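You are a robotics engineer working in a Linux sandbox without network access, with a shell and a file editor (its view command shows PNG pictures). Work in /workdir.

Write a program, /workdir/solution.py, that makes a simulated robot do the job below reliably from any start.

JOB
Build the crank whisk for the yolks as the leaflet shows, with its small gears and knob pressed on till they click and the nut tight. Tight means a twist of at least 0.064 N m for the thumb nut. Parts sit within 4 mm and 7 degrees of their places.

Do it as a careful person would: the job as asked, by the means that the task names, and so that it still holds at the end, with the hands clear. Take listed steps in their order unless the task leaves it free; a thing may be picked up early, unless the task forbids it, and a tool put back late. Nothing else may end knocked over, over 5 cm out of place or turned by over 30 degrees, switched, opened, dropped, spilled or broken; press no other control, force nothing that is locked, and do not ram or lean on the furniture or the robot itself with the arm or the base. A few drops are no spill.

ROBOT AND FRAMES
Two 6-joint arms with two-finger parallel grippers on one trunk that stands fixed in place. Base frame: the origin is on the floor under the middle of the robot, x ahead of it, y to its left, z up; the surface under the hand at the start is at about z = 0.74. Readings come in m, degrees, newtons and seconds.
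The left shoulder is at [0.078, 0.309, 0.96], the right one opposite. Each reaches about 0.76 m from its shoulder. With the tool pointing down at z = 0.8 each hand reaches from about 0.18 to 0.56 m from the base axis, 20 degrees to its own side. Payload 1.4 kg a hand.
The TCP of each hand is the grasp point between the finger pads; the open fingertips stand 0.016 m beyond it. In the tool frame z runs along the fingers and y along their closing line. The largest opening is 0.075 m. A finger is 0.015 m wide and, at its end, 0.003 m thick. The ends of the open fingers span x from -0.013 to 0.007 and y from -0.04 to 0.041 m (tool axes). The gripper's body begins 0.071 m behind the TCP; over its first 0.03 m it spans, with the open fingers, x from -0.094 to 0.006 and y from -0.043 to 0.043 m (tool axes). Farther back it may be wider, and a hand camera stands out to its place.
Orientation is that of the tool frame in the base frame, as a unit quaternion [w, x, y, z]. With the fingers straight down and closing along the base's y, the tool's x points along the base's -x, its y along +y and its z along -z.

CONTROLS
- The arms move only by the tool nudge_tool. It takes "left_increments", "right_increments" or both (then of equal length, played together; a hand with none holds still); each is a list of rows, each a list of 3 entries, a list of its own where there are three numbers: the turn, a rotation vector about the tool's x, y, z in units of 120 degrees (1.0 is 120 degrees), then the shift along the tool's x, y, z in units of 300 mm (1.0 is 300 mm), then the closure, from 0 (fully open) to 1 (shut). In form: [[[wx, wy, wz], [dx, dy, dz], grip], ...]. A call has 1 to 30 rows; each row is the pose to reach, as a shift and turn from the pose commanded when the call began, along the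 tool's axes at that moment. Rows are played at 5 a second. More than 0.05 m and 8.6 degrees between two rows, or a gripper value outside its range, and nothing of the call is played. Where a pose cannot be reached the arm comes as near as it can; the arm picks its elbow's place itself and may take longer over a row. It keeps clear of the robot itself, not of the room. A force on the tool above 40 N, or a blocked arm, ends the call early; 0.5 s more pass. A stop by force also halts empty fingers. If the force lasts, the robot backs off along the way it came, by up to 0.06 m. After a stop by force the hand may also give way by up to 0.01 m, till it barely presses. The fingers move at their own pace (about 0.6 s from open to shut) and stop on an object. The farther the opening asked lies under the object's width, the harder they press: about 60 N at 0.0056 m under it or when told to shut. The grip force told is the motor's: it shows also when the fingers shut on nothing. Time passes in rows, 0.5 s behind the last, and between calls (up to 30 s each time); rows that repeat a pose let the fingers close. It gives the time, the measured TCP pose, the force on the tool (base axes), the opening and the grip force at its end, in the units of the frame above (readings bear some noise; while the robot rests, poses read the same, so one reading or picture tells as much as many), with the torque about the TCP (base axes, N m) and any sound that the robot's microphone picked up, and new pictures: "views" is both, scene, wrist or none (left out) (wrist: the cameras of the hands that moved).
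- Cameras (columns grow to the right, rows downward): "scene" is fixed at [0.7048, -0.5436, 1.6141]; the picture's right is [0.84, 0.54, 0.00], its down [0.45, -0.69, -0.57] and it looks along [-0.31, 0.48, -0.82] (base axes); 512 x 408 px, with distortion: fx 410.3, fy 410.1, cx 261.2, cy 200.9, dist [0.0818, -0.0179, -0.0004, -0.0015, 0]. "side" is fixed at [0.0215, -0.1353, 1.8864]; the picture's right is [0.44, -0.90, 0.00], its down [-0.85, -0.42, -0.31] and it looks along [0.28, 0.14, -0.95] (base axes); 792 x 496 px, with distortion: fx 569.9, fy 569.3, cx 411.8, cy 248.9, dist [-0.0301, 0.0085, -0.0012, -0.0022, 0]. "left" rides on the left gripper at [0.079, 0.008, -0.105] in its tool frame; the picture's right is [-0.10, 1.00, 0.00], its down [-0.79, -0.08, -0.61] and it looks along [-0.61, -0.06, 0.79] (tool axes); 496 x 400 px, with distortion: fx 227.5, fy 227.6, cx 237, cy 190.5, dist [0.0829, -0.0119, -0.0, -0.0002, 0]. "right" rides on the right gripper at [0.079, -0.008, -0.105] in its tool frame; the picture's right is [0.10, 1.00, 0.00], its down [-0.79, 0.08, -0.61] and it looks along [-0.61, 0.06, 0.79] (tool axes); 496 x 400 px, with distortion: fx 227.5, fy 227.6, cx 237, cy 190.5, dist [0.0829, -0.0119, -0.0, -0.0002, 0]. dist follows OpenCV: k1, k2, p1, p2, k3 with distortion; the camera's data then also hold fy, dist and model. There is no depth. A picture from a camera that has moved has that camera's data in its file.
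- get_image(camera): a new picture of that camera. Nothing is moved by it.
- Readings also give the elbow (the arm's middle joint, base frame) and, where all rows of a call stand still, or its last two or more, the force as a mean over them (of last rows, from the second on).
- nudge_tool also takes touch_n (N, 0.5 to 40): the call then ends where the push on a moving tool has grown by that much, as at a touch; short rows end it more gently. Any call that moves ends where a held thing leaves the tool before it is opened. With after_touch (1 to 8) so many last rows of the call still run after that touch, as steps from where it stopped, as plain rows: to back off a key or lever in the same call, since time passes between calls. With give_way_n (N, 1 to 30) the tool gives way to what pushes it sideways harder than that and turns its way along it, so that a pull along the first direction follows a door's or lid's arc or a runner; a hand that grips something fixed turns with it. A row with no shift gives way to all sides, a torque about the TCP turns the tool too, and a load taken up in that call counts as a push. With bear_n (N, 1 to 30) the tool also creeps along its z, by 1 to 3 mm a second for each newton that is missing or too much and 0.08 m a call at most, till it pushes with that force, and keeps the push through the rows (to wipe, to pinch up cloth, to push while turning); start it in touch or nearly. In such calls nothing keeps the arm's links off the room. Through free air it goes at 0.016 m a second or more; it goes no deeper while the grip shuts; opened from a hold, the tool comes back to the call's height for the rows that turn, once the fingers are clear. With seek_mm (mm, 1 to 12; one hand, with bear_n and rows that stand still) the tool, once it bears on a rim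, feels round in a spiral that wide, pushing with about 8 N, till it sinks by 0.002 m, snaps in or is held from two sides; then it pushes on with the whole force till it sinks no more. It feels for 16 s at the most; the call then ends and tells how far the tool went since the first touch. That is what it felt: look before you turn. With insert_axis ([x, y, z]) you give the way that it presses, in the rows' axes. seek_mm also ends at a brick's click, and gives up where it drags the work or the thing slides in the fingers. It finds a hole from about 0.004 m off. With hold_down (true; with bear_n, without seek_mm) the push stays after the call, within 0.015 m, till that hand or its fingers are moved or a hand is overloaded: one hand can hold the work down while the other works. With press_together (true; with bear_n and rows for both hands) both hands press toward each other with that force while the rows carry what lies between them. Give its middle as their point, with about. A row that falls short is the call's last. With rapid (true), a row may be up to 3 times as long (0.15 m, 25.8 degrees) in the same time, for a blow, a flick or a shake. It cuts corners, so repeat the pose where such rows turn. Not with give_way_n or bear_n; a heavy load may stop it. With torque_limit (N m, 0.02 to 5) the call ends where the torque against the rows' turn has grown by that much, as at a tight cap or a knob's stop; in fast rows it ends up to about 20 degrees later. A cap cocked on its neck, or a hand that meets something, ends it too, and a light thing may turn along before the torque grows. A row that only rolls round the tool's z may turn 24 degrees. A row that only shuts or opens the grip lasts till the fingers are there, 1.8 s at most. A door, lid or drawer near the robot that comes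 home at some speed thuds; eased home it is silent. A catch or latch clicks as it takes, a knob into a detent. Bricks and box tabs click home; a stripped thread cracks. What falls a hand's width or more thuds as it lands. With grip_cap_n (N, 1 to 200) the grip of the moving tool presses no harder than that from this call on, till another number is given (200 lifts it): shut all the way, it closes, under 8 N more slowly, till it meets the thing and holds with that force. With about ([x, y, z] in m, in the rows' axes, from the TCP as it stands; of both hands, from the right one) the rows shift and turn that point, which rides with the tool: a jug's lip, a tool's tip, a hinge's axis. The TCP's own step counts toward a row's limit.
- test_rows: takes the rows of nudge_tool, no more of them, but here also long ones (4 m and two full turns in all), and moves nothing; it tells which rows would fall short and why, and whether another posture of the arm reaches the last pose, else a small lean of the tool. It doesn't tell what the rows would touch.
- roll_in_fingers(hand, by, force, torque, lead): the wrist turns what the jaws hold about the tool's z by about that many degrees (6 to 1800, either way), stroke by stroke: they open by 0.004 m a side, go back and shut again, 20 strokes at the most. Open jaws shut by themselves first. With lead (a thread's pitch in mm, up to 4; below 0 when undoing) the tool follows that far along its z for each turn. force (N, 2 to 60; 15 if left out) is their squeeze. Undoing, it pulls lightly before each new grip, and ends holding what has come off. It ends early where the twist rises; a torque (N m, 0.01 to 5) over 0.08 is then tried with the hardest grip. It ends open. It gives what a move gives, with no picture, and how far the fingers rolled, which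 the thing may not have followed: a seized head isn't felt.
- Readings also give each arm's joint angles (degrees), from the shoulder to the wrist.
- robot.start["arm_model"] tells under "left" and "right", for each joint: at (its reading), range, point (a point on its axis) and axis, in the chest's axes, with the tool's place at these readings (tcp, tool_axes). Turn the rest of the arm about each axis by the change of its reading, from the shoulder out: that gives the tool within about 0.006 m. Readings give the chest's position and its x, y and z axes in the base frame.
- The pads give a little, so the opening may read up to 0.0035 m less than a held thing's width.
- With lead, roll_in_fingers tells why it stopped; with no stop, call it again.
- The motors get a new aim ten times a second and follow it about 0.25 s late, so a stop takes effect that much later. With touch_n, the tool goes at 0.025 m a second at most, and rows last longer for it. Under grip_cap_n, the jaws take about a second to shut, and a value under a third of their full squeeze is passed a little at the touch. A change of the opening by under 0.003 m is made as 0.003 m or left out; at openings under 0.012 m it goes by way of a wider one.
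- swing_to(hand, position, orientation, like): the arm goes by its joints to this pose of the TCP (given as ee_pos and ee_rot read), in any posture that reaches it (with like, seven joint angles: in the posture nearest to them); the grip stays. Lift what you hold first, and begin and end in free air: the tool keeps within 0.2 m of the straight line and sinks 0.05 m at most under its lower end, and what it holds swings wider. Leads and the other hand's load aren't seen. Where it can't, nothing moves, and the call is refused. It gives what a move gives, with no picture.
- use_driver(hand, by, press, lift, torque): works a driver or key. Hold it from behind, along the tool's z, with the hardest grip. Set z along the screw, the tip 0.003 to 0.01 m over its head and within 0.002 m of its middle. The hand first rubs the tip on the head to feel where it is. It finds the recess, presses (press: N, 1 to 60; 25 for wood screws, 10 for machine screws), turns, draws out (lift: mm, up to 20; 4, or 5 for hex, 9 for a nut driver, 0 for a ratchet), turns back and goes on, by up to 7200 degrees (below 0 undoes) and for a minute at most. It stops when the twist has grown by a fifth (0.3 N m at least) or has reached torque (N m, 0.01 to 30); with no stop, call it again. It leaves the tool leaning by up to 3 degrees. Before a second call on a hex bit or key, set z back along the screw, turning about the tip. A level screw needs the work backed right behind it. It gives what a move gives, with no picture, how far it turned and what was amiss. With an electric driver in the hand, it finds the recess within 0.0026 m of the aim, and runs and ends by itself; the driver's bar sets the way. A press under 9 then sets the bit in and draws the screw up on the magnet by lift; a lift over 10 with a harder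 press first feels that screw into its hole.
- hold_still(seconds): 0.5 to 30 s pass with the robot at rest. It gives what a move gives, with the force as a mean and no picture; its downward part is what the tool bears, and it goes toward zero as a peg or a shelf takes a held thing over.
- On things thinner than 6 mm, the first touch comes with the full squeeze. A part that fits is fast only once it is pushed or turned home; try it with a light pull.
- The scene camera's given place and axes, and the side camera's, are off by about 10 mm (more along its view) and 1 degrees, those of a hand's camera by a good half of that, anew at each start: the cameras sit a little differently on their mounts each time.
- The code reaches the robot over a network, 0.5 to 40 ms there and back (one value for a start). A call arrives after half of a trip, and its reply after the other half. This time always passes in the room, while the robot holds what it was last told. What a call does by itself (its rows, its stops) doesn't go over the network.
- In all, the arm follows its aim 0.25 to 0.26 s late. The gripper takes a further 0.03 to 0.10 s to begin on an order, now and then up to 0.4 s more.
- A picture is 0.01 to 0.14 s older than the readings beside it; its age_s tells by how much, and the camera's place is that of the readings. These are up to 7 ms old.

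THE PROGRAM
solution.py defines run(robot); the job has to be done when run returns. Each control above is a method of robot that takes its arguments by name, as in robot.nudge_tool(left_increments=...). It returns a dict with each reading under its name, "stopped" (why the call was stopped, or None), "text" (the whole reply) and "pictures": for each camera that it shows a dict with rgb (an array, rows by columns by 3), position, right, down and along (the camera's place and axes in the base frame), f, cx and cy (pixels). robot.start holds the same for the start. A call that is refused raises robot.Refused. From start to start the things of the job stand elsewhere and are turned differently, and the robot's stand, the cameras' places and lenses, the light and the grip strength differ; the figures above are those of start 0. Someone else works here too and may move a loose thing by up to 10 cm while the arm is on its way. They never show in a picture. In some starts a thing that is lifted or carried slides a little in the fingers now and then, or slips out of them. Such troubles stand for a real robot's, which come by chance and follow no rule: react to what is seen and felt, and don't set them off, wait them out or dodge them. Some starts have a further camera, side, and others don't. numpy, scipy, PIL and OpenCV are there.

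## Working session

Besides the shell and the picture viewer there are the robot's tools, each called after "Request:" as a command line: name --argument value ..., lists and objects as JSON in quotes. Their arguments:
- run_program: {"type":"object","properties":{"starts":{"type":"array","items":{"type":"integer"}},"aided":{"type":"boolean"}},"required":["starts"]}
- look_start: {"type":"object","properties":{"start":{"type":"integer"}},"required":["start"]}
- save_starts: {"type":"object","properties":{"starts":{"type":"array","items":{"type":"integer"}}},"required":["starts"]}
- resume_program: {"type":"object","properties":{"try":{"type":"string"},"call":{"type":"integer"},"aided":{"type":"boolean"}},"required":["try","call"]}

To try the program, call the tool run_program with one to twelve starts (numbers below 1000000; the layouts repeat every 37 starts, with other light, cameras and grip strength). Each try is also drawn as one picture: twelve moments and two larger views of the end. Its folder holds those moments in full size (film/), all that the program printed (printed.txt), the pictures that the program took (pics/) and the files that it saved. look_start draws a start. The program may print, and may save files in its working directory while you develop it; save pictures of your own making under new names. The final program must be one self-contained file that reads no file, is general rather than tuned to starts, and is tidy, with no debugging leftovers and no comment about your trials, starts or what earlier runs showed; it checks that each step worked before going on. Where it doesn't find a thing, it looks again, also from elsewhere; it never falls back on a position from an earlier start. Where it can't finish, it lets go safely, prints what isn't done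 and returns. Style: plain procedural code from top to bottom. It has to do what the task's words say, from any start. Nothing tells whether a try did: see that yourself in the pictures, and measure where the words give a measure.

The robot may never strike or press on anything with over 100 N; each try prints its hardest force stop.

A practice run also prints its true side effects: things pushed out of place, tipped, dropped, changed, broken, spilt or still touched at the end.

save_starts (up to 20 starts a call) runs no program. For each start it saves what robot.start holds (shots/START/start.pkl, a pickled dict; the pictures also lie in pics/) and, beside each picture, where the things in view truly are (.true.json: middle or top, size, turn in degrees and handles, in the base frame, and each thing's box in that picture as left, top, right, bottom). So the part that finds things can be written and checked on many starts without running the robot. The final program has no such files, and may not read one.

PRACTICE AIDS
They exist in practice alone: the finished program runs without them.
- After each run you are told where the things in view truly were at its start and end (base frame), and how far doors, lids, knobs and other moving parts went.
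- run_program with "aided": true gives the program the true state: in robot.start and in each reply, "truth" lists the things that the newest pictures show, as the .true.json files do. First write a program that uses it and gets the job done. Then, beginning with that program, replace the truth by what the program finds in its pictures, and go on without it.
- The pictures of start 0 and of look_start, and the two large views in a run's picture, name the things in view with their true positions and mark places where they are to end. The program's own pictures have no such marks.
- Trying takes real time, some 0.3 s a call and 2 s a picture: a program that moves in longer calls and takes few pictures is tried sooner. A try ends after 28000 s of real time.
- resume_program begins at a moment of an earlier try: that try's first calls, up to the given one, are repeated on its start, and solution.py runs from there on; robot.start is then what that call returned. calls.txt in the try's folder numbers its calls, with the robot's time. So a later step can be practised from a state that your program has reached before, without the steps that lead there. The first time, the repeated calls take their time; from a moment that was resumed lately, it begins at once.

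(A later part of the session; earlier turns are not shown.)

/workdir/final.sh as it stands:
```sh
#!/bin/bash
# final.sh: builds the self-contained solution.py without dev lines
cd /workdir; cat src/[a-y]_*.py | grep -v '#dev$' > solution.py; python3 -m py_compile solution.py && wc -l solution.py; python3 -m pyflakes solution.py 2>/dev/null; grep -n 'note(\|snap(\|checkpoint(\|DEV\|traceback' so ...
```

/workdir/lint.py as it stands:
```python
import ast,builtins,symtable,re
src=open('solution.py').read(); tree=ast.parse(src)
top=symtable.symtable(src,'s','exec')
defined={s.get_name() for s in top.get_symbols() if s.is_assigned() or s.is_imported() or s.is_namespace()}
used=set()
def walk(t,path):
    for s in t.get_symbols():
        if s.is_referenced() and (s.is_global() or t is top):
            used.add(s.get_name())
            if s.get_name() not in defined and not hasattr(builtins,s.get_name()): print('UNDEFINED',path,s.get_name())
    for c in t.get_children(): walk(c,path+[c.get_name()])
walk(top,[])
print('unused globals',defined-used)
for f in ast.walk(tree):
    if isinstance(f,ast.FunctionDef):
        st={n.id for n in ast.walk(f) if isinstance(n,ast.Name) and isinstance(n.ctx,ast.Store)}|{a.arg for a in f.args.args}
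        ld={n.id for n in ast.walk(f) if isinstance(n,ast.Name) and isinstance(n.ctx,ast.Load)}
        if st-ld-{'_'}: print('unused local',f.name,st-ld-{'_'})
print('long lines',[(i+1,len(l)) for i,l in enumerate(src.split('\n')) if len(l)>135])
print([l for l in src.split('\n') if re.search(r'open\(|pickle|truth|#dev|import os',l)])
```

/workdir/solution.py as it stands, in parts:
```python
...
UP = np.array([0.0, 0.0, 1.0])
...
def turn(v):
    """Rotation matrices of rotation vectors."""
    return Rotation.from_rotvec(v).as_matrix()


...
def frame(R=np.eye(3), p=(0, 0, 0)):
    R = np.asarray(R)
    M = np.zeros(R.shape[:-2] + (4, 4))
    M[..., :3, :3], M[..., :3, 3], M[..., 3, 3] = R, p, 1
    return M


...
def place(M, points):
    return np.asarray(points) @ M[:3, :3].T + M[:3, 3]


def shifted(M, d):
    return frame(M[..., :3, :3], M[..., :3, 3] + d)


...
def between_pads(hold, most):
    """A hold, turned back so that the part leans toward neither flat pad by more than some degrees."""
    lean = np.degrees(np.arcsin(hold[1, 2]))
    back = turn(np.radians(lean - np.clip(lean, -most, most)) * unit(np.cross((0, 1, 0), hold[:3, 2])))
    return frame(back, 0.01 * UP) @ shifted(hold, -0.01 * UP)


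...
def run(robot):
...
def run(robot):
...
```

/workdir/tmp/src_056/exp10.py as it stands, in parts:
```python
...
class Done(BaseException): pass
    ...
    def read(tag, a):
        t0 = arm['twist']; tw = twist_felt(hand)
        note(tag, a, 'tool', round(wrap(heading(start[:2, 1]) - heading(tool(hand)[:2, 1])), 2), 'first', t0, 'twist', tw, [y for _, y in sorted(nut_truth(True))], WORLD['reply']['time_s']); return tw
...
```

```bash
cd /workdir && ./final.sh; python3 lint.py; cat > t106.py <<'E'
from dev import *
for lean in (-10,-1,0,3,19):
  for pitch in (0,50,170):
    H=frame(turn([0,np.radians(pitch),0]))@frame(turn([np.radians(lean),0,0]))@frame(p=(0,0,-.027)); H=shifted(H,.01*UP)
    B=between_pads(H,1.8); print(lean,pitch,'%.2f'%np.degrees(np.arcsin(B[1,2])),1000*place(B,(0,0,.027)),end=' | ')
  print()
E
python3 t106.py; cp solution.py tmp/final_058.py; rm -rf tmp/src_058; cp -r src tmp/src_058; diff tmp/final_056.py solution.py
```

```text
2981 solution.py
unused globals {'k', 'run', 'wire'}
long lines []
['    """Where a camera sits on its hand: as the robot gives it or, with errors, in truth."""']
-10 0 1.80 [ 0.  0. 10.] | -10 50 1.80 [-0. -0. 10.] | -10 170 1.80 [ 0. -0. 10.] | 
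-1 0 1.00 [ 0.  0. 10.] | -1 50 1.00 [ 0.  0. 10.] | -1 170 1.00 [ 0.  0. 10.] | 
0 0 0.00 [ 0.  0. 10.] | 0 50 0.00 [ 0.  0. 10.] | 0 170 0.00 [ 0.  0. 10.] | 
3 0 -1.80 [ 0. -0. 10.] | 3 50 -1.80 [ 0. -0. 10.] | 3 170 -1.80 [ 0.  0. 10.] | 
19 0 -1.80 [ 0.  0. 10.] | 19 50 -1.80 [ 0.  0. 10.] | 19 170 -1.80 [-0. -0. 10.] | 
270c270,272
<     short = np.any(aims != arm["aim"]) and re.search(r"short: row (\d+)", robot.test_rows(**rows_for(hand, aims, grips))["text"])
---
>     trial = robot.test_rows(**rows_for(hand, aims, grips)) if np.any(aims != arm["aim"]) else dict(text="")
>     listen(trial)
>     short = re.search(r"short: row (\d+)", trial["text"])
1696a1699
> CLICKING = ("small gear", "knob")
2256c2259
<     if shown(kind, pose, views, covers) < 0.5:
---
>     if shown(kind, pose, views, covers) < (0.95 if kind in CLICKING else 0.5):
2265a2269,2270
>     if angle_between(own[:3, 2], UP) > 4:
>         own = frame(yaw_turn(heading(own[:2, 0])))
2286a2292,2298
> def between_pads(hold, most):
>     """A hold, turned back so that the part leans toward neither flat pad by more than some degrees."""
>     lean = np.degrees(np.arcsin(hold[1, 2]))
>     back = turn(np.radians(lean - np.clip(lean, -most, most)) * unit(np.cross((0, 1, 0), hold[:3, 2])))
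>     return frame(back, 0.01 * UP) @ shifted(hold, -0.01 * UP)
> 
> 
2304a2317
>     hold = between_pads(hold, 4 if kind == "beater" else 1.8)
2491c2504
<     where it jams, it is rocked. Returns how many mm it stays too high."""
---
>     where it jams, it is rocked. True if it is then seen to be in."""
2513c2526,2527
<     return seat_error(arm["held"], base, seat)[1] - spec["rest"]
---
>     aside, above = seat_error(arm["held"], base, seat)[:2]
>     return aside < 8 and above < spec["rest"] + 3
2788d2801
< CLICKING = ("small gear", "knob")
2828c2841
<     A part that does not show there at all counts as missing again."""
---
>     A part that does not show there at all counts as missing again, and one that lies beside its seat as loose."""
2837a2851,2853
>     if seat_error(thing, base, seat)[0] > 8:
>         del thing["level"]
>         raise Trouble(f"the {thing['kind']} lies beside its seat")
2852c2868
<         if insert(hand, base, seat, spread) < 3:
---
>         if insert(hand, base, seat, spread):
```

```bash
cd /workdir && sed -i 's/\btrial\b/reach/g' src/a_arm.py && sed -n 267,273p src/a_arm.py && ./final.sh; python3 lint.py; head -20 solution.py; cp solution.py tmp/final_058.py; rm -rf tmp/src_058; cp -r src tmp/src_058
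```

```text
def play_rows(hand, aims, grips, **options):
    """Send motor aims as the rows of one call. The arm halts before a row that it cannot reach, and is then barred."""
    arm, robot, aims = ARMS[hand], WORLD["robot"], np.array(aims)
    reach = robot.test_rows(**rows_for(hand, aims, grips)) if np.any(aims != arm["aim"]) else dict(text="")
    listen(reach)
    short = re.search(r"short: row (\d+)", reach["text"])
    if short:
2981 solution.py
unused globals {'wire', 'k', 'run'}
long lines []
['    """Where a camera sits on its hand: as the robot gives it or, with errors, in truth."""']
"""Build the crank whisk as its leaflet shows.

The arms are first calibrated on the table's grain. Parts are found, and followed in the fingers, by fitting the edges
of their shapes to the hand cameras' pictures. One hand carries each part while the other hand's camera watches it go
into its seat; every step is checked by sight, sound or torque, and tried again where it went wrong.
"""
import re

import numpy as np
import cv2
from scipy.ndimage import gaussian_filter1d
from scipy.sparse import csr_matrix
from scipy.sparse.csgraph import dijkstra
from scipy.spatial import cKDTree
from scipy.spatial.transform import Rotation

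TABLE = 0.74
SIDE = {"left": 1.0, "right": -1.0}
OTHER = {"left": "right", "right": "left"}
UP = np.array([0.0, 0.0, 1.0])
```

Request:
run_program --starts '[423,424,425,426,427,428,429,430,431,432]'

```text
start 423: the program ran to its end; ended at 2350 s after 1804 calls; force stops 0; side effects: none; picture: runs/058_start423/film.png
truly, at the start (base frame, m): beating bowl middle [0.516, 0.1, 0.784], turned -98.0 degrees; wire beater middle [0.366, 0.222, 0.755], turned -23.0 degrees; wire beater middle [0.642, 0.035, 0.755], turned 116.0 degrees; gear lid middle [0.605, 0.428, 0.789], turned 118.0 degrees; drive gear middle [0.468, -0.178, 0.776], turned -1.0 degrees; gear cover middle [0.64, -0.104, 0.766], turned -90.0 degrees; crank arm middle [0.581, -0.367, 0.75], turned -177.0 degrees; small gear middle [0.311, 0.067, 0.748], turned -78.0 degrees; small gear middle [0.327, -0.204, 0.748], turned -153.0 degrees; thumb nut middle [0.426, -0.31, 0.757], turned 93.0 degrees; crank knob middle [0.361, 0.011, 0.752], turned 109.0 degrees; gear board middle [0.518, -0.2, 0.745], turned -90.0 degrees
truly, at the end (base frame, m): beating bowl middle [0.434, 0.101, 0.784], turned 122.0 degrees; wire beater middle [0.436, 0.127, 0.796], turned 171.0 degrees; wire beater middle [0.458, 0.091, 0.796], turned 73.0 degrees; gear lid middle [0.447, 0.077, 0.857], turned 121.0 degrees; drive gear middle [0.412, 0.087, 0.859], turned 52.0 degrees; gear cover middle [0.432, 0.1, 0.85], turned 121.0 degrees; crank arm middle [0.422, 0.11, 0.878], turned 66.0 degrees; small gear middle [0.435, 0.126, 0.842], turned 115.0 degrees; small gear middle [0.457, 0.091, 0.842], turned -158.0 degrees; thumb nut middle [0.412, 0.088, 0.893], turned -173.0 degrees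; crank knob middle [0.435, 0.141, 0.891], turned -141.0 degrees; beater board middle [0.527, 0.391, 0.753], turned -89.0 degrees

start 424: the program ran to its end; ended at 2459 s after 1828 calls; force stops 0; side effects: none; picture: runs/058_start424/film.png
truly, at the start (base frame, m): beating bowl middle [0.359, 0.158, 0.784], turned -96.0 degrees; wire beater middle [0.47, 0.292, 0.755], turned -95.0 degrees; wire beater middle [0.269, 0.4, 0.764], turned -106.0 degrees; gear lid middle [0.473, 0.477, 0.789], turned -79.0 degrees; drive gear middle [0.527, -0.264, 0.774], turned -135.0 degrees; gear cover middle [0.528, -0.018, 0.767], turned -96.0 degrees; crank arm middle [0.387, -0.009, 0.76], turned -55.0 degrees; small gear middle [0.221, 0.007, 0.748], turned -166.0 degrees; small gear middle [0.23, 0.063, 0.748], turned -58.0 degrees; thumb nut middle [0.555, -0.176, 0.757], turned -159.0 degrees; crank knob middle [0.214, -0.212, 0.752], turned -69.0 degrees; gear board middle [0.428, -0.126, 0.745], turned -86.0 degrees; beater board middle [0.39, 0.482, 0.753], turned -91.0 degrees
truly, at the end (base frame, m): beating bowl middle [0.359, 0.159, 0.784], turned -96.0 degrees; wire beater middle [0.345, 0.181, 0.796], turned 133.0 degrees; wire beater middle [0.341, 0.139, 0.796], turned 14.0 degrees; gear lid middle [0.361, 0.185, 0.857], turned -95.0 degrees; drive gear middle [0.383, 0.156, 0.859], turned -14.0 degrees; gear cover middle [0.359, 0.158, 0.85], turned -95.0 degrees; crank arm middle [0.362, 0.143, 0.878], turned -148.0 degrees; small gear middle [0.345, 0.181, 0.842], turned -114.0 degrees; small gear middle [0.341, 0.139, 0.842], turned -147.0 degrees; thumb nut middle [0.383, 0.157, 0.893], turned -97.0 degrees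; crank knob middle [0.333, 0.125, 0.891], turned -173.0 degrees; beater board middle [0.39, 0.482, 0.753], turned -91.0 degrees
At 1368 s, trying again: the crank is not in the fingers

start 425: the program ran to its end; ended at 2467 s after 1909 calls; force stops 0; side effects: none; picture: runs/058_start425/film.png
truly, at the start (base frame, m): beating bowl middle [0.554, 0.251, 0.784], turned -96.0 degrees; wire beater middle [0.408, 0.305, 0.755], turned 140.0 degrees; wire beater middle [0.443, 0.604, 0.758], turned -98.0 degrees; gear lid middle [0.648, 0.508, 0.789], turned -101.0 degrees; drive gear middle [0.464, -0.254, 0.772], turned 84.0 degrees; gear cover middle [0.684, -0.18, 0.766], turned -58.0 degrees; crank arm middle [0.419, 0.135, 0.75], turned 6.0 degrees; small gear middle [0.682, -0.027, 0.758], turned 141.0 degrees; small gear middle [0.51, -0.023, 0.758], turned 107.0 degrees; thumb nut middle [0.448, -0.051, 0.757], turned 91.0 degrees; crank knob middle [0.52, 0.126, 0.752], turned 18.0 degrees; beater board middle [0.599, 0.516, 0.753], turned -101.0 degrees
truly, at the end (base frame, m): beating bowl middle [0.483, 0.224, 0.784], turned 151.0 degrees; wire beater middle [0.51, 0.227, 0.796], turned 118.0 degrees; wire beater middle [0.473, 0.248, 0.796], turned 106.0 degrees; gear lid middle [0.507, 0.21, 0.857], turned 150.0 degrees; drive gear middle [0.47, 0.202, 0.859], turned -169.0 degrees; gear cover middle [0.483, 0.224, 0.85], turned 149.0 degrees; crank arm middle [0.468, 0.227, 0.878], turned 95.0 degrees; small gear middle [0.474, 0.249, 0.842], turned -159.0 degrees; small gear middle [0.51, 0.226, 0.842], turned 80.0 degrees; thumb nut middle [0.471, 0.202, 0.893], turned 123.0 degrees; crank knob middle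 [0.465, 0.261, 0.891], turned 125.0 degrees

start 426: the program ran to its end; ended at 2538 s after 1940 calls; force stops 0; side effects: none; picture: runs/058_start426/film.png
truly, at the start (base frame, m): beating bowl middle [0.522, 0.11, 0.784], turned -91.0 degrees; wire beater middle [0.358, 0.329, 0.755], turned -175.0 degrees; wire beater middle [0.438, 0.255, 0.755], turned -40.0 degrees; gear lid middle [0.58, 0.374, 0.789], turned 24.0 degrees; drive gear middle [0.397, -0.315, 0.772], turned -19.0 degrees; gear cover middle [0.628, -0.063, 0.766], turned -15.0 degrees; crank arm middle [0.394, -0.073, 0.76], turned 116.0 degrees; small gear middle [0.698, -0.237, 0.75], turned 118.0 degrees; small gear middle [0.324, 0.013, 0.748], turned 114.0 degrees; thumb nut middle [0.501, -0.285, 0.757], turned -3.0 degrees; crank knob middle [0.669, -0.313, 0.752], turned 38.0 degrees; beater board middle [0.511, 0.447, 0.753], turned -70.0 degrees
truly, at the end (base frame, m): beating bowl middle [0.427, 0.089, 0.784], turned 120.0 degrees; wire beater middle [0.451, 0.078, 0.796], turned 37.0 degrees; wire beater middle [0.431, 0.115, 0.796], turned 100.0 degrees; gear lid middle [0.44, 0.065, 0.857], turned 119.0 degrees; drive gear middle [0.405, 0.077, 0.859], turned 108.0 degrees; gear cover middle [0.427, 0.088, 0.85], turned 118.0 degrees; crank arm middle [0.416, 0.099, 0.878], turned 63.0 degrees; small gear middle [0.451, 0.076, 0.842], turned -111.0 degrees; small gear middle [0.431, 0.115, 0.842], turned -60.0 degrees; thumb nut middle [0.405, 0.076, 0.893], turned 62.0 degrees; crank knob middle [0.431, 0.129, 0.891], turned 96.0 degrees; beater board middle [0.511, 0.447, 0.753], turned -70.0 degrees
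At 556 s, trying again: the left arm was stopped on its way: stopped in row 4 (left hand): the held thing left the tool; the commanded pose is now the measured one
At 1102 s, trying again: the right arm was stopped on its way: stopped in row 12 (right hand): the held thing left the tool; the commanded pose is now the measured one
At 1492 s, trying again: the right arm was stopped on its way: stopped in row 7 (right hand): the held thing left the tool; the commanded pose is now the measured one

start 427: the program ran to its end; ended at 2254 s after 1690 calls; force stops 0; side effects: none; picture: runs/058_start427/film.png
truly, at the start (base frame, m): beating bowl middle [0.448, 0.08, 0.784], turned -90.0 degrees; wire beater middle [0.299, 0.396, 0.755], turned -5.0 degrees; wire beater middle [0.283, 0.022, 0.754], turned -88.0 degrees; gear lid middle [0.561, 0.424, 0.789], turned -36.0 degrees; drive gear middle [0.67, -0.323, 0.772], turned 13.0 degrees; gear cover middle [0.355, -0.168, 0.767], turned 99.0 degrees; crank arm middle [0.574, -0.004, 0.75], turned 47.0 degrees; small gear middle [0.417, -0.018, 0.748], turned -76.0 degrees; small gear middle [0.289, -0.324, 0.748], turned -20.0 degrees; thumb nut middle [0.474, -0.283, 0.757], turned -142.0 degrees; crank knob middle [0.47, -0.034, 0.752], turned 50.0 degrees; beater board middle [0.494, 0.354, 0.753], turned -86.0 degrees; gear board middle [0.496, -0.216, 0.745], turned -89.0 degrees
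truly, at the end (base frame, m): beating bowl middle [0.364, 0.146, 0.784], turned 151.0 degrees; wire beater middle [0.39, 0.149, 0.796], turned -10.0 degrees; wire beater middle [0.353, 0.171, 0.796], turned -175.0 degrees; gear lid middle [0.386, 0.132, 0.857], turned 148.0 degrees; drive gear middle [0.35, 0.125, 0.859], turned 27.0 degrees; gear cover middle [0.362, 0.148, 0.85], turned 149.0 degrees; crank arm middle [0.348, 0.15, 0.878], turned 95.0 degrees; small gear middle [0.353, 0.172, 0.842], turned 129.0 degrees; small gear middle [0.39, 0.149, 0.842], turned -28.0 degrees; thumb nut middle [0.35, 0.125, 0.893], turned -50.0 degrees; crank knob middle [0.345, 0.184, 0.891], turned -165.0 degrees; beater board middle [0.494, 0.354, 0.753], turned -86.0 degrees
At 1378 s, trying again: the crank is not in the fingers

start 428: the program ran to its end; ended at 2192 s after 1705 calls; force stops 0; side effects: none; picture: runs/058_start428/film.png
truly, at the start (base frame, m): beating bowl middle [0.435, 0.151, 0.784], turned -87.0 degrees; wire beater middle [0.366, 0.33, 0.756], turned -180.0 degrees; wire beater middle [0.206, 0.13, 0.752], turned -80.0 degrees; gear lid middle [0.409, 0.562, 0.789], turned -4.0 degrees; drive gear middle [0.545, -0.269, 0.776], turned 64.0 degrees; gear cover middle [0.472, -0.071, 0.767], turned 143.0 degrees; crank arm middle [0.266, -0.079, 0.758], turned 72.0 degrees; small gear middle [0.302, 0.017, 0.758], turned -154.0 degrees; small gear middle [0.288, 0.171, 0.748], turned -175.0 degrees; thumb nut middle [0.344, -0.115, 0.757], turned 121.0 degrees; crank knob middle [0.437, -0.286, 0.752], turned -81.0 degrees; gear board middle [0.423, -0.126, 0.745], turned -96.0 degrees; whisk leaflet middle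 [0.729, 0.149, 0.873], turned -91.0 degrees; beater board middle [0.46, 0.472, 0.753], turned -87.0 degrees
truly, at the end (base frame, m): beating bowl middle [0.407, 0.103, 0.784], turned -176.0 degrees; wire beater middle [0.385, 0.118, 0.796], turned 28.0 degrees; wire beater middle [0.427, 0.12, 0.796], turned 16.0 degrees; gear lid middle [0.434, 0.105, 0.857], turned -176.0 degrees; drive gear middle [0.408, 0.078, 0.859], turned 101.0 degrees; gear cover middle [0.407, 0.104, 0.85], turned -176.0 degrees; crank arm middle [0.393, 0.098, 0.878], turned 127.0 degrees; small gear middle [0.385, 0.117, 0.842], turned 38.0 degrees; small gear middle [0.427, 0.12, 0.842], turned -89.0 degrees; thumb nut middle [0.409, 0.078, 0.893], turned 135.0 degrees; crank knob middle [0.373, 0.125, 0.891], turned -161.0 degrees; beater board middle [0.459, 0.472, 0.753], turned -87.0 degrees

start 429: the program ran to its end; ended at 2308 s after 1746 calls; force stops 0; side effects: none; picture: runs/058_start429/film.png
truly, at the start (base frame, m): beating bowl middle [0.529, 0.097, 0.784], turned -93.0 degrees; wire beater middle [0.347, 0.275, 0.758], turned 120.0 degrees; wire beater middle [0.54, 0.23, 0.757], turned -31.0 degrees; gear lid middle [0.555, 0.467, 0.789], turned -26.0 degrees; drive gear middle [0.675, -0.362, 0.772], turned -167.0 degrees; gear cover middle [0.603, -0.145, 0.767], turned -95.0 degrees; crank arm middle [0.447, -0.056, 0.76], turned 66.0 degrees; small gear middle [0.343, 0.056, 0.748], turned -80.0 degrees; small gear middle [0.318, -0.31, 0.748], turned 17.0 degrees; thumb nut middle [0.475, -0.273, 0.757], turned -52.0 degrees; crank knob middle [0.339, -0.123, 0.752], turned 117.0 degrees; gear board middle [0.523,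 -0.193, 0.745], turned -95.0 degrees
truly, at the end (base frame, m): beating bowl middle [0.44, 0.05, 0.784], turned 118.0 degrees; wire beater middle [0.464, 0.039, 0.796], turned 80.0 degrees; wire beater middle [0.444, 0.076, 0.796], turned 80.0 degrees; gear lid middle [0.453, 0.026, 0.857], turned 119.0 degrees; drive gear middle [0.417, 0.037, 0.859], turned -98.0 degrees; gear cover middle [0.439, 0.049, 0.85], turned 119.0 degrees; crank arm middle [0.429, 0.059, 0.878], turned 62.0 degrees; small gear middle [0.444, 0.075, 0.842], turned 144.0 degrees; small gear middle [0.465, 0.039, 0.842], turned 20.0 degrees; thumb nut middle [0.418, 0.037, 0.893], turned -29.0 degrees; crank knob middle [0.445, 0.088, 0.891], turned 160.0 degrees; beater board middle [0.508, 0.385, 0.753], turned -96.0 degrees
At 499 s, trying again: the whisk is not where it was

start 430: the program ran to its end; ended at 3029 s after 2361 calls; force stops 0; side effects: none; picture: runs/058_start430/film.png
truly, at the start (base frame, m): beating bowl middle [0.392, 0.13, 0.784], turned -77.0 degrees; wire beater middle [0.332, 0.245, 0.755], turned 80.0 degrees; wire beater middle [0.607, 0.186, 0.755], turned -119.0 degrees; gear lid middle [0.46, 0.496, 0.789], turned -175.0 degrees; drive gear middle [0.553, -0.239, 0.776], turned -58.0 degrees; gear cover middle [0.539, -0.075, 0.767], turned 167.0 degrees; crank arm middle [0.253, -0.128, 0.757], turned 0.0 degrees; small gear middle [0.271, -0.062, 0.758], turned -79.0 degrees; small gear middle [0.364, -0.064, 0.758], turned 48.0 degrees; thumb nut middle [0.249, 0.022, 0.747], turned -176.0 degrees; crank knob middle [0.4, -0.386, 0.752], turned 64.0 degrees; gear board middle [0.43, -0.176, 0.745], turned -85.0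 degrees; beater board middle [0.391, 0.434, 0.753], turned -85.0 degrees
truly, at the end (base frame, m): beating bowl middle [0.375, 0.071, 0.784], turned -177.0 degrees; wire beater middle [0.396, 0.088, 0.796], turned -170.0 degrees; wire beater middle [0.355, 0.086, 0.796], turned -79.0 degrees; gear lid middle [0.403, 0.072, 0.857], turned -178.0 degrees; drive gear middle [0.377, 0.046, 0.859], turned -22.0 degrees; gear cover middle [0.377, 0.07, 0.85], turned -178.0 degrees; crank arm middle [0.363, 0.066, 0.878], turned 126.0 degrees; small gear middle [0.396, 0.088, 0.842], turned 47.0 degrees; small gear middle [0.356, 0.087, 0.842], turned -100.0 degrees; thumb nut middle [0.377, 0.046, 0.893], turned 140.0 degrees; crank knob middle [0.343, 0.093, 0.891], turned 154.0 degrees; beater board middle [0.391, 0.434, 0.753], turned -85.0 degrees; gear board middle [0.43, -0.176, 0.745], turned -85.0 degrees
At 442 s, trying again: the beater is not in the fingers
At 627 s, trying again: the left hand was stopped: stopped in row 4 (left hand): the held thing left the tool; the commanded pose is now the measured one
At 1315 s, trying again: the lid does not go into its seat
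At 1529 s, trying again: the lid does not go into its seat

start 431: the program ran to its end; ended at 2288 s after 1759 calls; force stops 0; side effects: none; picture: runs/058_start431/film.png
truly, at the start (base frame, m): beating bowl middle [0.487, 0.081, 0.784], turned -97.0 degrees; wire beater middle [0.352, 0.085, 0.755], turned 77.0 degrees; wire beater middle [0.401, 0.332, 0.756], turned 52.0 degrees; gear lid middle [0.569, 0.46, 0.789], turned -73.0 degrees; drive gear middle [0.453, -0.327, 0.772], turned 103.0 degrees; gear cover middle [0.544, -0.125, 0.767], turned -128.0 degrees; crank arm middle [0.654, 0.04, 0.75], turned -179.0 degrees; small gear middle [0.346, 0.007, 0.748], turned -103.0 degrees; small gear middle [0.534, -0.282, 0.758], turned -171.0 degrees; thumb nut middle [0.32, -0.31, 0.747], turned -36.0 degrees; crank knob middle [0.656, -0.182, 0.762], turned 149.0 degrees; beater board middle [0.547, 0.399, 0.753], turned -79.0 degrees
truly, at the end (base frame, m): beating bowl middle [0.458, 0.179, 0.784], turned 152.0 degrees; wire beater middle [0.484, 0.183, 0.796], turned 124.0 degrees; wire beater middle [0.447, 0.203, 0.796], turned 167.0 degrees; gear lid middle [0.482, 0.166, 0.857], turned 152.0 degrees; drive gear middle [0.446, 0.156, 0.859], turned -144.0 degrees; gear cover middle [0.458, 0.179, 0.85], turned 152.0 degrees; crank arm middle [0.443, 0.181, 0.878], turned 98.0 degrees; small gear middle [0.447, 0.203, 0.842], turned -66.0 degrees; small gear middle [0.485, 0.184, 0.842], turned -100.0 degrees; thumb nut middle [0.446, 0.157, 0.893], turned 80.0 degrees; crank knob middle [0.438, 0.214, 0.891], turned -126.0 degrees; beater board middle [0.547, 0.399, 0.753], turned -79.0 degrees
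At 1392 s, trying again: the crank is no longer where it was

start 432: the program ran to its end; ended at 2157 s after 1621 calls; force stops 0; side effects: none; picture: runs/058_start432/film.png
truly, at the start (base frame, m): beating bowl middle [0.486, 0.11, 0.784], turned -76.0 degrees; wire beater middle [0.288, 0.444, 0.755], turned 73.0 degrees; wire beater middle [0.292, 0.233, 0.755], turned -169.0 degrees; gear lid middle [0.543, 0.51, 0.789], turned -52.0 degrees; drive gear middle [0.582, -0.361, 0.766], turned -127.0 degrees; gear cover middle [0.573, -0.205, 0.767], turned -30.0 degrees; crank arm middle [0.291, 0.128, 0.75], turned -15.0 degrees; small gear middle [0.273, -0.239, 0.748], turned 172.0 degrees; small gear middle [0.563, -0.037, 0.752], turned 57.0 degrees; thumb nut middle [0.284, -0.196, 0.747], turned 24.0 degrees; crank knob middle [0.371, -0.074, 0.762], turned -93.0 degrees; gear board middle [0.496, -0.179, 0.745], turned -93.0 degrees; beater board middle [0.48, 0.435, 0.753], turned -95.0 degrees
truly, at the end (base frame, m): beating bowl middle [0.398, 0.042, 0.784], turned 118.0 degrees; wire beater middle [0.403, 0.067, 0.796], turned 107.0 degrees; wire beater middle [0.422, 0.029, 0.796], turned 88.0 degrees; gear lid middle [0.409, 0.017, 0.857], turned 116.0 degrees; drive gear middle [0.375, 0.03, 0.859], turned -76.0 degrees; gear cover middle [0.399, 0.04, 0.85], turned 115.0 degrees; crank arm middle [0.387, 0.052, 0.878], turned 60.0 degrees; small gear middle [0.403, 0.067, 0.842], turned -71.0 degrees; small gear middle [0.421, 0.029, 0.842], turned 44.0 degrees; thumb nut middle [0.375, 0.03, 0.893], turned 50.0 degrees; crank knob middle [0.404, 0.081, 0.891], turned -164.0 degrees; beater board middle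 [0.48, 0.434, 0.753], turned -95.0 degrees
At 870 s, trying again: the left hand was stopped: stopped in row 1 (left hand): the arm was blocked (hand on something outside); the commanded pose is now the measured one
```

```bash
cd /workdir; cat > t107.py <<'E'
import numpy as np
# bowl, beater, beater, lid, drive, cover, crank, gear, gear, nut, knob: x y z yaw
D={423:".434 .101 .784 122;.436 .127 .796 0;.458 .091 .796 0;.447 .077 .857 121;.412 .087 .859 0;.432 .1 .85 121;.422 .11 .878 66;.435 .126 .842 0;.457 .091 .842 0;.412 .088 .893 0;.435 .141 .891 0",
424:".359 .159 .784 -96;.345 .181 .796 0;.341 .139 .796 0;.361 .185 .857 -95;.383 .156 .859 0;.359 .158 .85 -95;.362 .143 .878 -148;.345 .181 .842 0;.341 .139 .842 0;.383 .157 .893 0;.333 .125 .891 0",
425:".483 .224 .784 151;.51 .227 .796 0;.473 .248 .796 0;.507 .21 .857 150;.47 .202 .859 0;.483 .224 .85 149;.468 .227 .878 95;.474 .249 .842 0;.51 .226 .842 0;.471 .202 .893 0;.465 .261 .891 0",
426:".427 .089 .784 120;.451 .078 .796 0;.431 .115 .796 0;.44 .065 .857 119;.405 .077 .859 0;.427 .088 .85 118;.416 .099 .878 63;.451 .076 .842 0;.431 .115 .842 0;.405 .076 .893 0;.431 .129 .891 0",
427:".364 .146 .784 151;.39 .149 .796 0;.353 .171 .796 0;.386 .132 .857 148;.35 .125 .859 0;.362 .148 .85 149;.348 .15 .878 95;.353 .172 .842 0;.39 .149 .842 0;.35 .125 .893 0;.345 .184 .891 0",
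428:".407 .103 .784 -176;.385 .118 .796 0;.427 .12 .796 0;.434 .105 .857 -176;.408 .078 .859 0;.407 .104 .85 -176;.393 .098 .878 127;.385 .117 .842 0;.427 .12 .842 0;.409 .078 .893 0;.373 .125 .891 0",
429:".44 .05 .784 118;.464 .039 .796 0;.444 .076 .796 0;.453 .026 .857 119;.417 .037 .859 0;.439 .049 .85 119;.429 .059 .878 62;.444 .075 .842 0;.465 .039 .842 0;.418 .037 .893 0;.445 .088 .891 0",
430:".375 .071 .784 -177;.396 .088 .796 0;.355 .086 .796 0;.403 .072 .857 -178;.377 .046 .859 0;.377 .07 .85 -178;.363 .066 .878 126;.396 .088 .842 0;.356 .087 .842 0;.377 .046 .893 0;.343 .093 .891 0",
431:".458 .179 .784 152;.484 .183 .796 0;.447 .203 .796 0;.482 .166 .857 152;.446 .156 .859 0;.458 .179 .85 152;.443 .181 .878 98;.447 .203 .842 0;.485 .184 .842 0;.446 .157 .893 0;.438 .214 .891 0",
432:".398 .042 .784 118;.403 .067 .796 0;.422 .029 .796 0;.409 .017 .857 116;.375 .03 .859 0;.399 .04 .85 115;.387 .052 .878 60;.403 .067 .842 0;.421 .029 .842 0;.375 .03 .893 0;.404 .081 .891 0"}
c,s=np.cos(np.radians(-55)),np.sin(np.radians(-55))
SOCK=[(21,-16),(-21,-16)]
want=[[(0,0)],SOCK,SOCK,[(-26.7,0)],[(0,25)],[(0,0)],[(25*c,25+25*s)],SOCK,SOCK,[(0,25)],[(58.1*c,25+58.1*s)]]
for k,t in D.items():
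    A=np.array([r.split() for r in t.split(';')],float); y=np.radians(A[0,3]); R=np.array([[np.cos(y),-np.sin(y)],[np.sin(y),np.cos(y)]])
    P=1000*(A[:,:2]-A[0,:2])@R; e=[min(np.linalg.norm(p-w) for w in W) for p,W in zip(P,want)]
    w=lambda a:(a+180)%360-180
    print(k,'mm',np.round(e[1:],1),'deg lid/cover/crank',w(A[3,3]-A[0,3]),w(A[5,3]-A[0,3]),w(A[6,3]-A[0,3]+55))
E
python3 t107.py; awk '$2>845 && $2<900' runs/058_start432/calls.txt | grep -v test_rows | tr '\n' ';'; echo; python3 - <<'E'
import os,subprocess
L=[l.split() for l in open('/workdir/runs/058_start432/calls.txt')]
fs=sorted([f for f in os.listdir('/workdir/runs/058_start432/pics') if f.endswith('png')],key=lambda f:int(f.split('_')[0]))
im=[l for l in L if l[3]=='get_image']; m=[(float(l[1]),f) for l,f in zip(im[::-1],fs[::-1])][::-1]
sel=[(t,f) for t,f in m if 835<t<925][:12]; print(sel)
subprocess.run(['python3','mont.py','tmp/a.png','4','0.8']+['runs/058_start432/pics/'+f for _,f in sel],cwd='/workdir')
subprocess.run(['python3','mont.py','tmp/b.png','4','0.8']+[f'runs/058_start{s}/film.png@60,600,580,1000' for s in range(423,433)],cwd='/workdir')
E
cmp solution.py tmp/final_058.py && cmp solution.py runs/058_start423/solution.py && echo same; sed -n 1,150p src/l_nut.py | grep -v '#dev' | tail -95
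```

```text
423 mm [0.5 1.  1.8 1.1 2.2 1.  1.9 1.8 0.8 0.6] deg lid/cover/crank -1.0 -1.0 -1.0
424 mm [0.6 0.8 1.  0.9 1.  1.3 0.6 0.8 1.1 3.2] deg lid/cover/crank 1.0 1.0 3.0
425 mm [1.2 0.6 1.2 0.9 0.  0.3 1.8 2.  0.2 1.1] deg lid/cover/crank -1.0 -2.0 -1.0
426 mm [0.9 0.7 0.9 0.6 1.  0.2 2.8 0.7 0.6 1.1] deg lid/cover/crank -1.0 -2.0 -2.0
427 mm [0.8 0.9 1.7 2.1 2.8 1.6 1.9 0.8 2.1 2.2] deg lid/cover/crank -3.0 -2.0 -1.0
428 mm [0.5 0.5 0.4 0.7 1.  0.5 0.5 0.5 0.3 2. ] deg lid/cover/crank 0.0 0.0 -2.0
429 mm [0.  0.3 0.6 1.6 1.4 1.6 1.1 1.  1.3 2.1] deg lid/cover/crank 1.0 1.0 -1.0
430 mm [0.9 1.8 1.4 0.7 2.2 2.1 0.9 3.  0.7 2.7] deg lid/cover/crank -1.0 -1.0 -2.0
431 mm [0.3 0.  0.6 1.  0.  0.8 0.  1.2 0.3 1.3] deg lid/cover/crank 0.0 0.0 1.0
432 mm [1.3 2.  2.1 1.  2.2 0.6 1.3 2.2 1.  2. ] deg lid/cover/crank -2.0 -3.0 -3.0
629 846.1 s nudge_tool;631 849.7 s nudge_tool;633 853.1 s nudge_tool;635 856.8 s nudge_tool;637 860.2 s nudge_tool;638 860.2 s get_image;640 862.2 s nudge_tool;642 864.4 s nudge_tool;644 865.8 s nudge_tool;646 867.4 s nudge_tool;648 868.8 s nudge_tool;650 869.6 s nudge_tool;651 870.3 s nudge_tool;653 872.7 s nudge_tool;654 873.5 s nudge_tool;656 878.1 s nudge_tool;657 878.1 s get_image;659 881.7 s nudge_tool;661 884.9 s nudge_tool;663 888.4 s nudge_tool;664 888.4 s get_image;666 892.7 s nudge_tool;667 892.7 s get_image;669 897.9 s nudge_tool;670 898.0 s get_image;
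[(840.3, '676_right.png'), (860.2, '687_left.png'), (878.1, '706_right.png'), (888.4, '713_right.png'), (892.7, '716_right.png'), (898.0, '719_right.png'), (919.4, '730_left.png')]
same


def tighten(hand, start, angles, turned, enough):
    """Bear down hard, so that the lid keeps still, and twist on through some angles till the torque is enough.
    True if it got so. The twist is then taken off, without turning the nut back."""
    for angle in angles:
        press(hand, [spun(start, angle, turned)], NUT_FOOT, 2.5 * NUT_PUSH)
        twist = twist_felt(hand)
        if twist > enough:
            break
    press(hand, [spun(start, angle_of(hand, start, angle), turned)], NUT_FOOT, 2.5 * NUT_PUSH)
    return twist > enough


def release_nut(hand, pose):
    press(hand, [pose], NUT_FOOT, 0)
    set_grip(hand, grip_for(opening("nut")), grip_cap_n=200)


def grip_nut(hand, pose):
    """Take the nut where it sits on its stud, softly at first."""
    width = HANDLING["nut"]["width"] / 1000
    settle(hand, pose, 0.0008)
    shut_on(hand, width, grip_cap_n=15)
    set_grip(hand, 1.0, grip_cap_n=200)
    if abs(ARMS[hand]["gap"] - width) > 0.004 or np.linalg.norm((tool(hand) - pose)[:3, 3]) > 0.007:
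        raise Trouble("the nut is not between the fingers")


def run_down(hand, nut, start, first, last):
    """Turn the nut stroke by stroke, pushing down to keep the whisk still. True once it is tight: it has met
    its stop, with NUT_TWIST more torque than it took while it ran freely."""
    arm, angle, stops, running = ARMS[hand], 0.0, 0, [0.035]
    for strokes in range(200):
        turned = nut["turned"]
        if turned > THREAD + 1080 or last - first < 20:
            break
        if angle > last - 4 or not strokes:
            release_nut(hand, spun(start, angle, turned))
            drive(hand, joints_for(hand, np.array([spun(start, a, turned) for a in np.r_[angle:first:-6, first]])), free=False)
            angle = first = angle_of(hand, start, (angle + first) / 2) + 3 if arm["barred"] else first
            grip_nut(hand, spun(start, angle, turned))
        press(hand, [spun(start, angle, turned)], NUT_FOOT, NUT_PUSH)
        step = np.clip((THREAD - 30 - turned) / 24, 1, 6)
        turns = step * np.arange(1, 1 + np.clip((last - angle + 2) // step, 1, 24))
        poses = np.array([spun(start, angle + t, turned + t) for t in turns])
        way = joints_for(hand, poses)
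        push = np.array([push_lead(hand, q, place(M, NUT_FOOT), NUT_PUSH) for q, M in zip(way, poses)])
        stopped = drive(hand, way, push, free=False, rest=0, torque_limit=0.1)["stopped"]
        reached, tight = angle + turns[-1], False
        if arm["barred"] and not stopped:
            reached = last = angle_of(hand, start, reached)
        elif stopped or THREAD - 5 < turned + turns[-1] < THREAD + 60:
            stops += 1
            reached = angle_of(hand, start, reached)
            angles = np.arange(reached, max(min(reached + 9, last + 2), reached + 2.5), 0.6)
            enough = np.mean(running) + max(NUT_TWIST - 0.01 * max(stops - 7, 0), 0.075)
            tight = tighten(hand, start, angles, turned + reached - angle, enough)
            reached = angle_of(hand, start, reached)
        elif turned + turns[-1] < THREAD - 90:
            stops, running = 0, running + [arm["twist"]]
        angle, nut["turned"] = reached, turned + reached - angle
        if tight:
            return True
    return False


def nut_height(nut, lid):
    """How far the nut is seen to sit over the end of its thread."""
    if not any(sight_part(nut, lid) for _ in range(3)):
        raise Lost("the nut is not to be seen on its stud")
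    return (inverse(lid["pose"]) @ nut["pose"])[2, 3] - 0.0675


def screw_down():
    """Screw the nut tight from wherever it sits on its stud."""
    nut, lid = built("nut")[0], built("lid")[0]
    turned = THREAD - 360 * nut_height(nut, lid) / PITCH
    if abs(nut.setdefault("turned", 0.0) - turned) > 720:
        nut["turned"] = np.clip(turned, 0, THREAD - 60)
    hand, start, first, last = nut_grip(nut, place(lid["pose"], in_mm(*POST, 67.5)[:3, 3]) + UP * PITCH * THREAD / 360)
    if not (park(OTHER[hand]) or park(hand) and park(OTHER[hand])):
        raise Trouble("the other arm cannot make way")
    set_grip(hand, grip_for(opening("nut")))
    go_to(hand, shifted(start, UP * 0.025))
    if not lower(hand, spun(start, 0, nut["turned"]), (0.012, 0)):
        raise Trouble("the fingers do not get round the nut")
    try:
        tight = run_down(hand, nut, start, first, last)
    finally:
        release_nut(hand, spun(start, angle_of(hand, start, (first + last) / 2), nut["turned"]))
        nut["pose"] = lid["pose"] @ in_mm(*POST, 67.5 + 1000 * PITCH * max(THREAD - nut["turned"], 0) / 360)
        lift(hand, 0.04)
    if not tight or nut_height(nut, lid) > 0.002:
        raise Trouble("the nut is not tight")
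```

View /workdir/tmp/a.png

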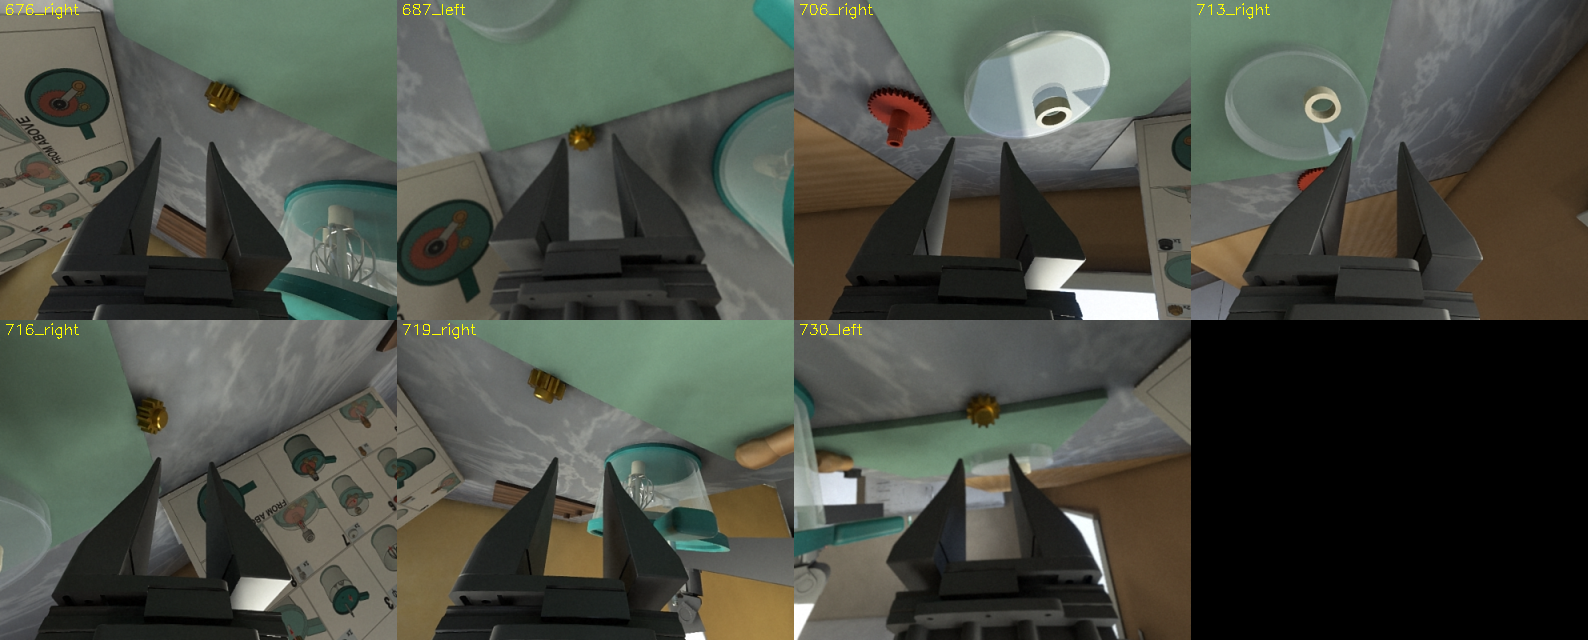

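View /workdir/tmp/b.png

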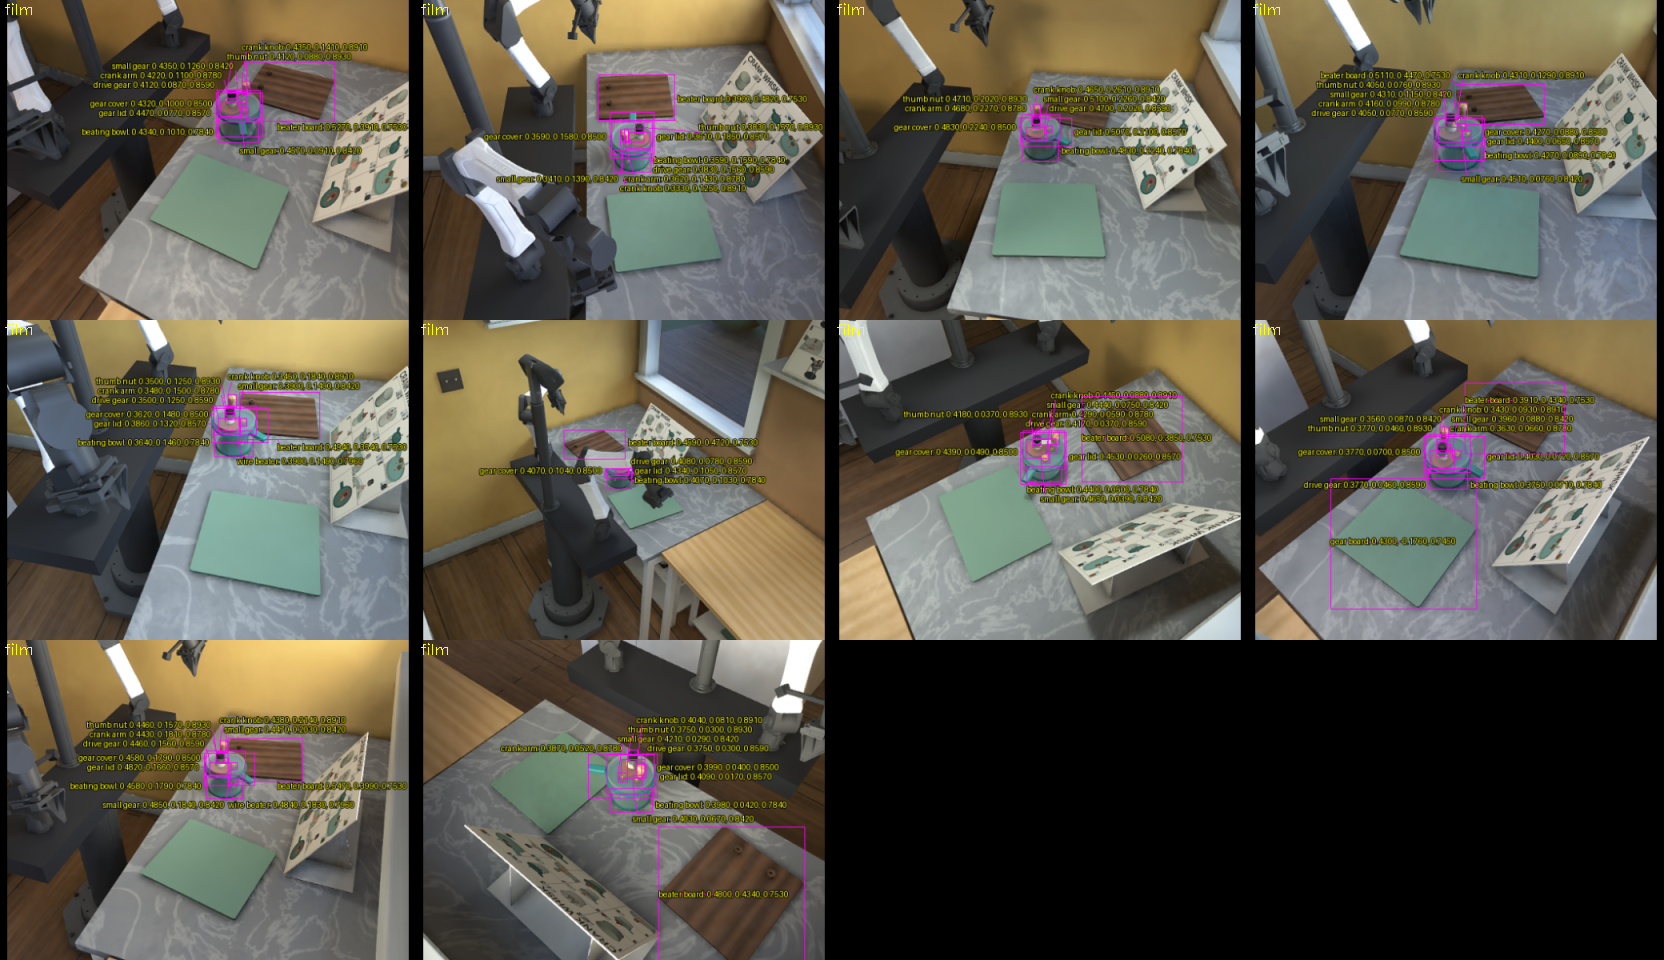

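```bash
cd /workdir && cmp solution.py tmp/final_058.py && echo identical && python3 -c "import ast;ast.parse(open('solution.py').read());print('parses')" && wc -l solution.py && grep -nE "open\(|truth|pickle|imwrite|imread" solution.py | head
```

```text
identical
parses
2981 solution.py
185:    """Where a camera sits on its hand: as the robot gives it or, with errors, in truth."""
```

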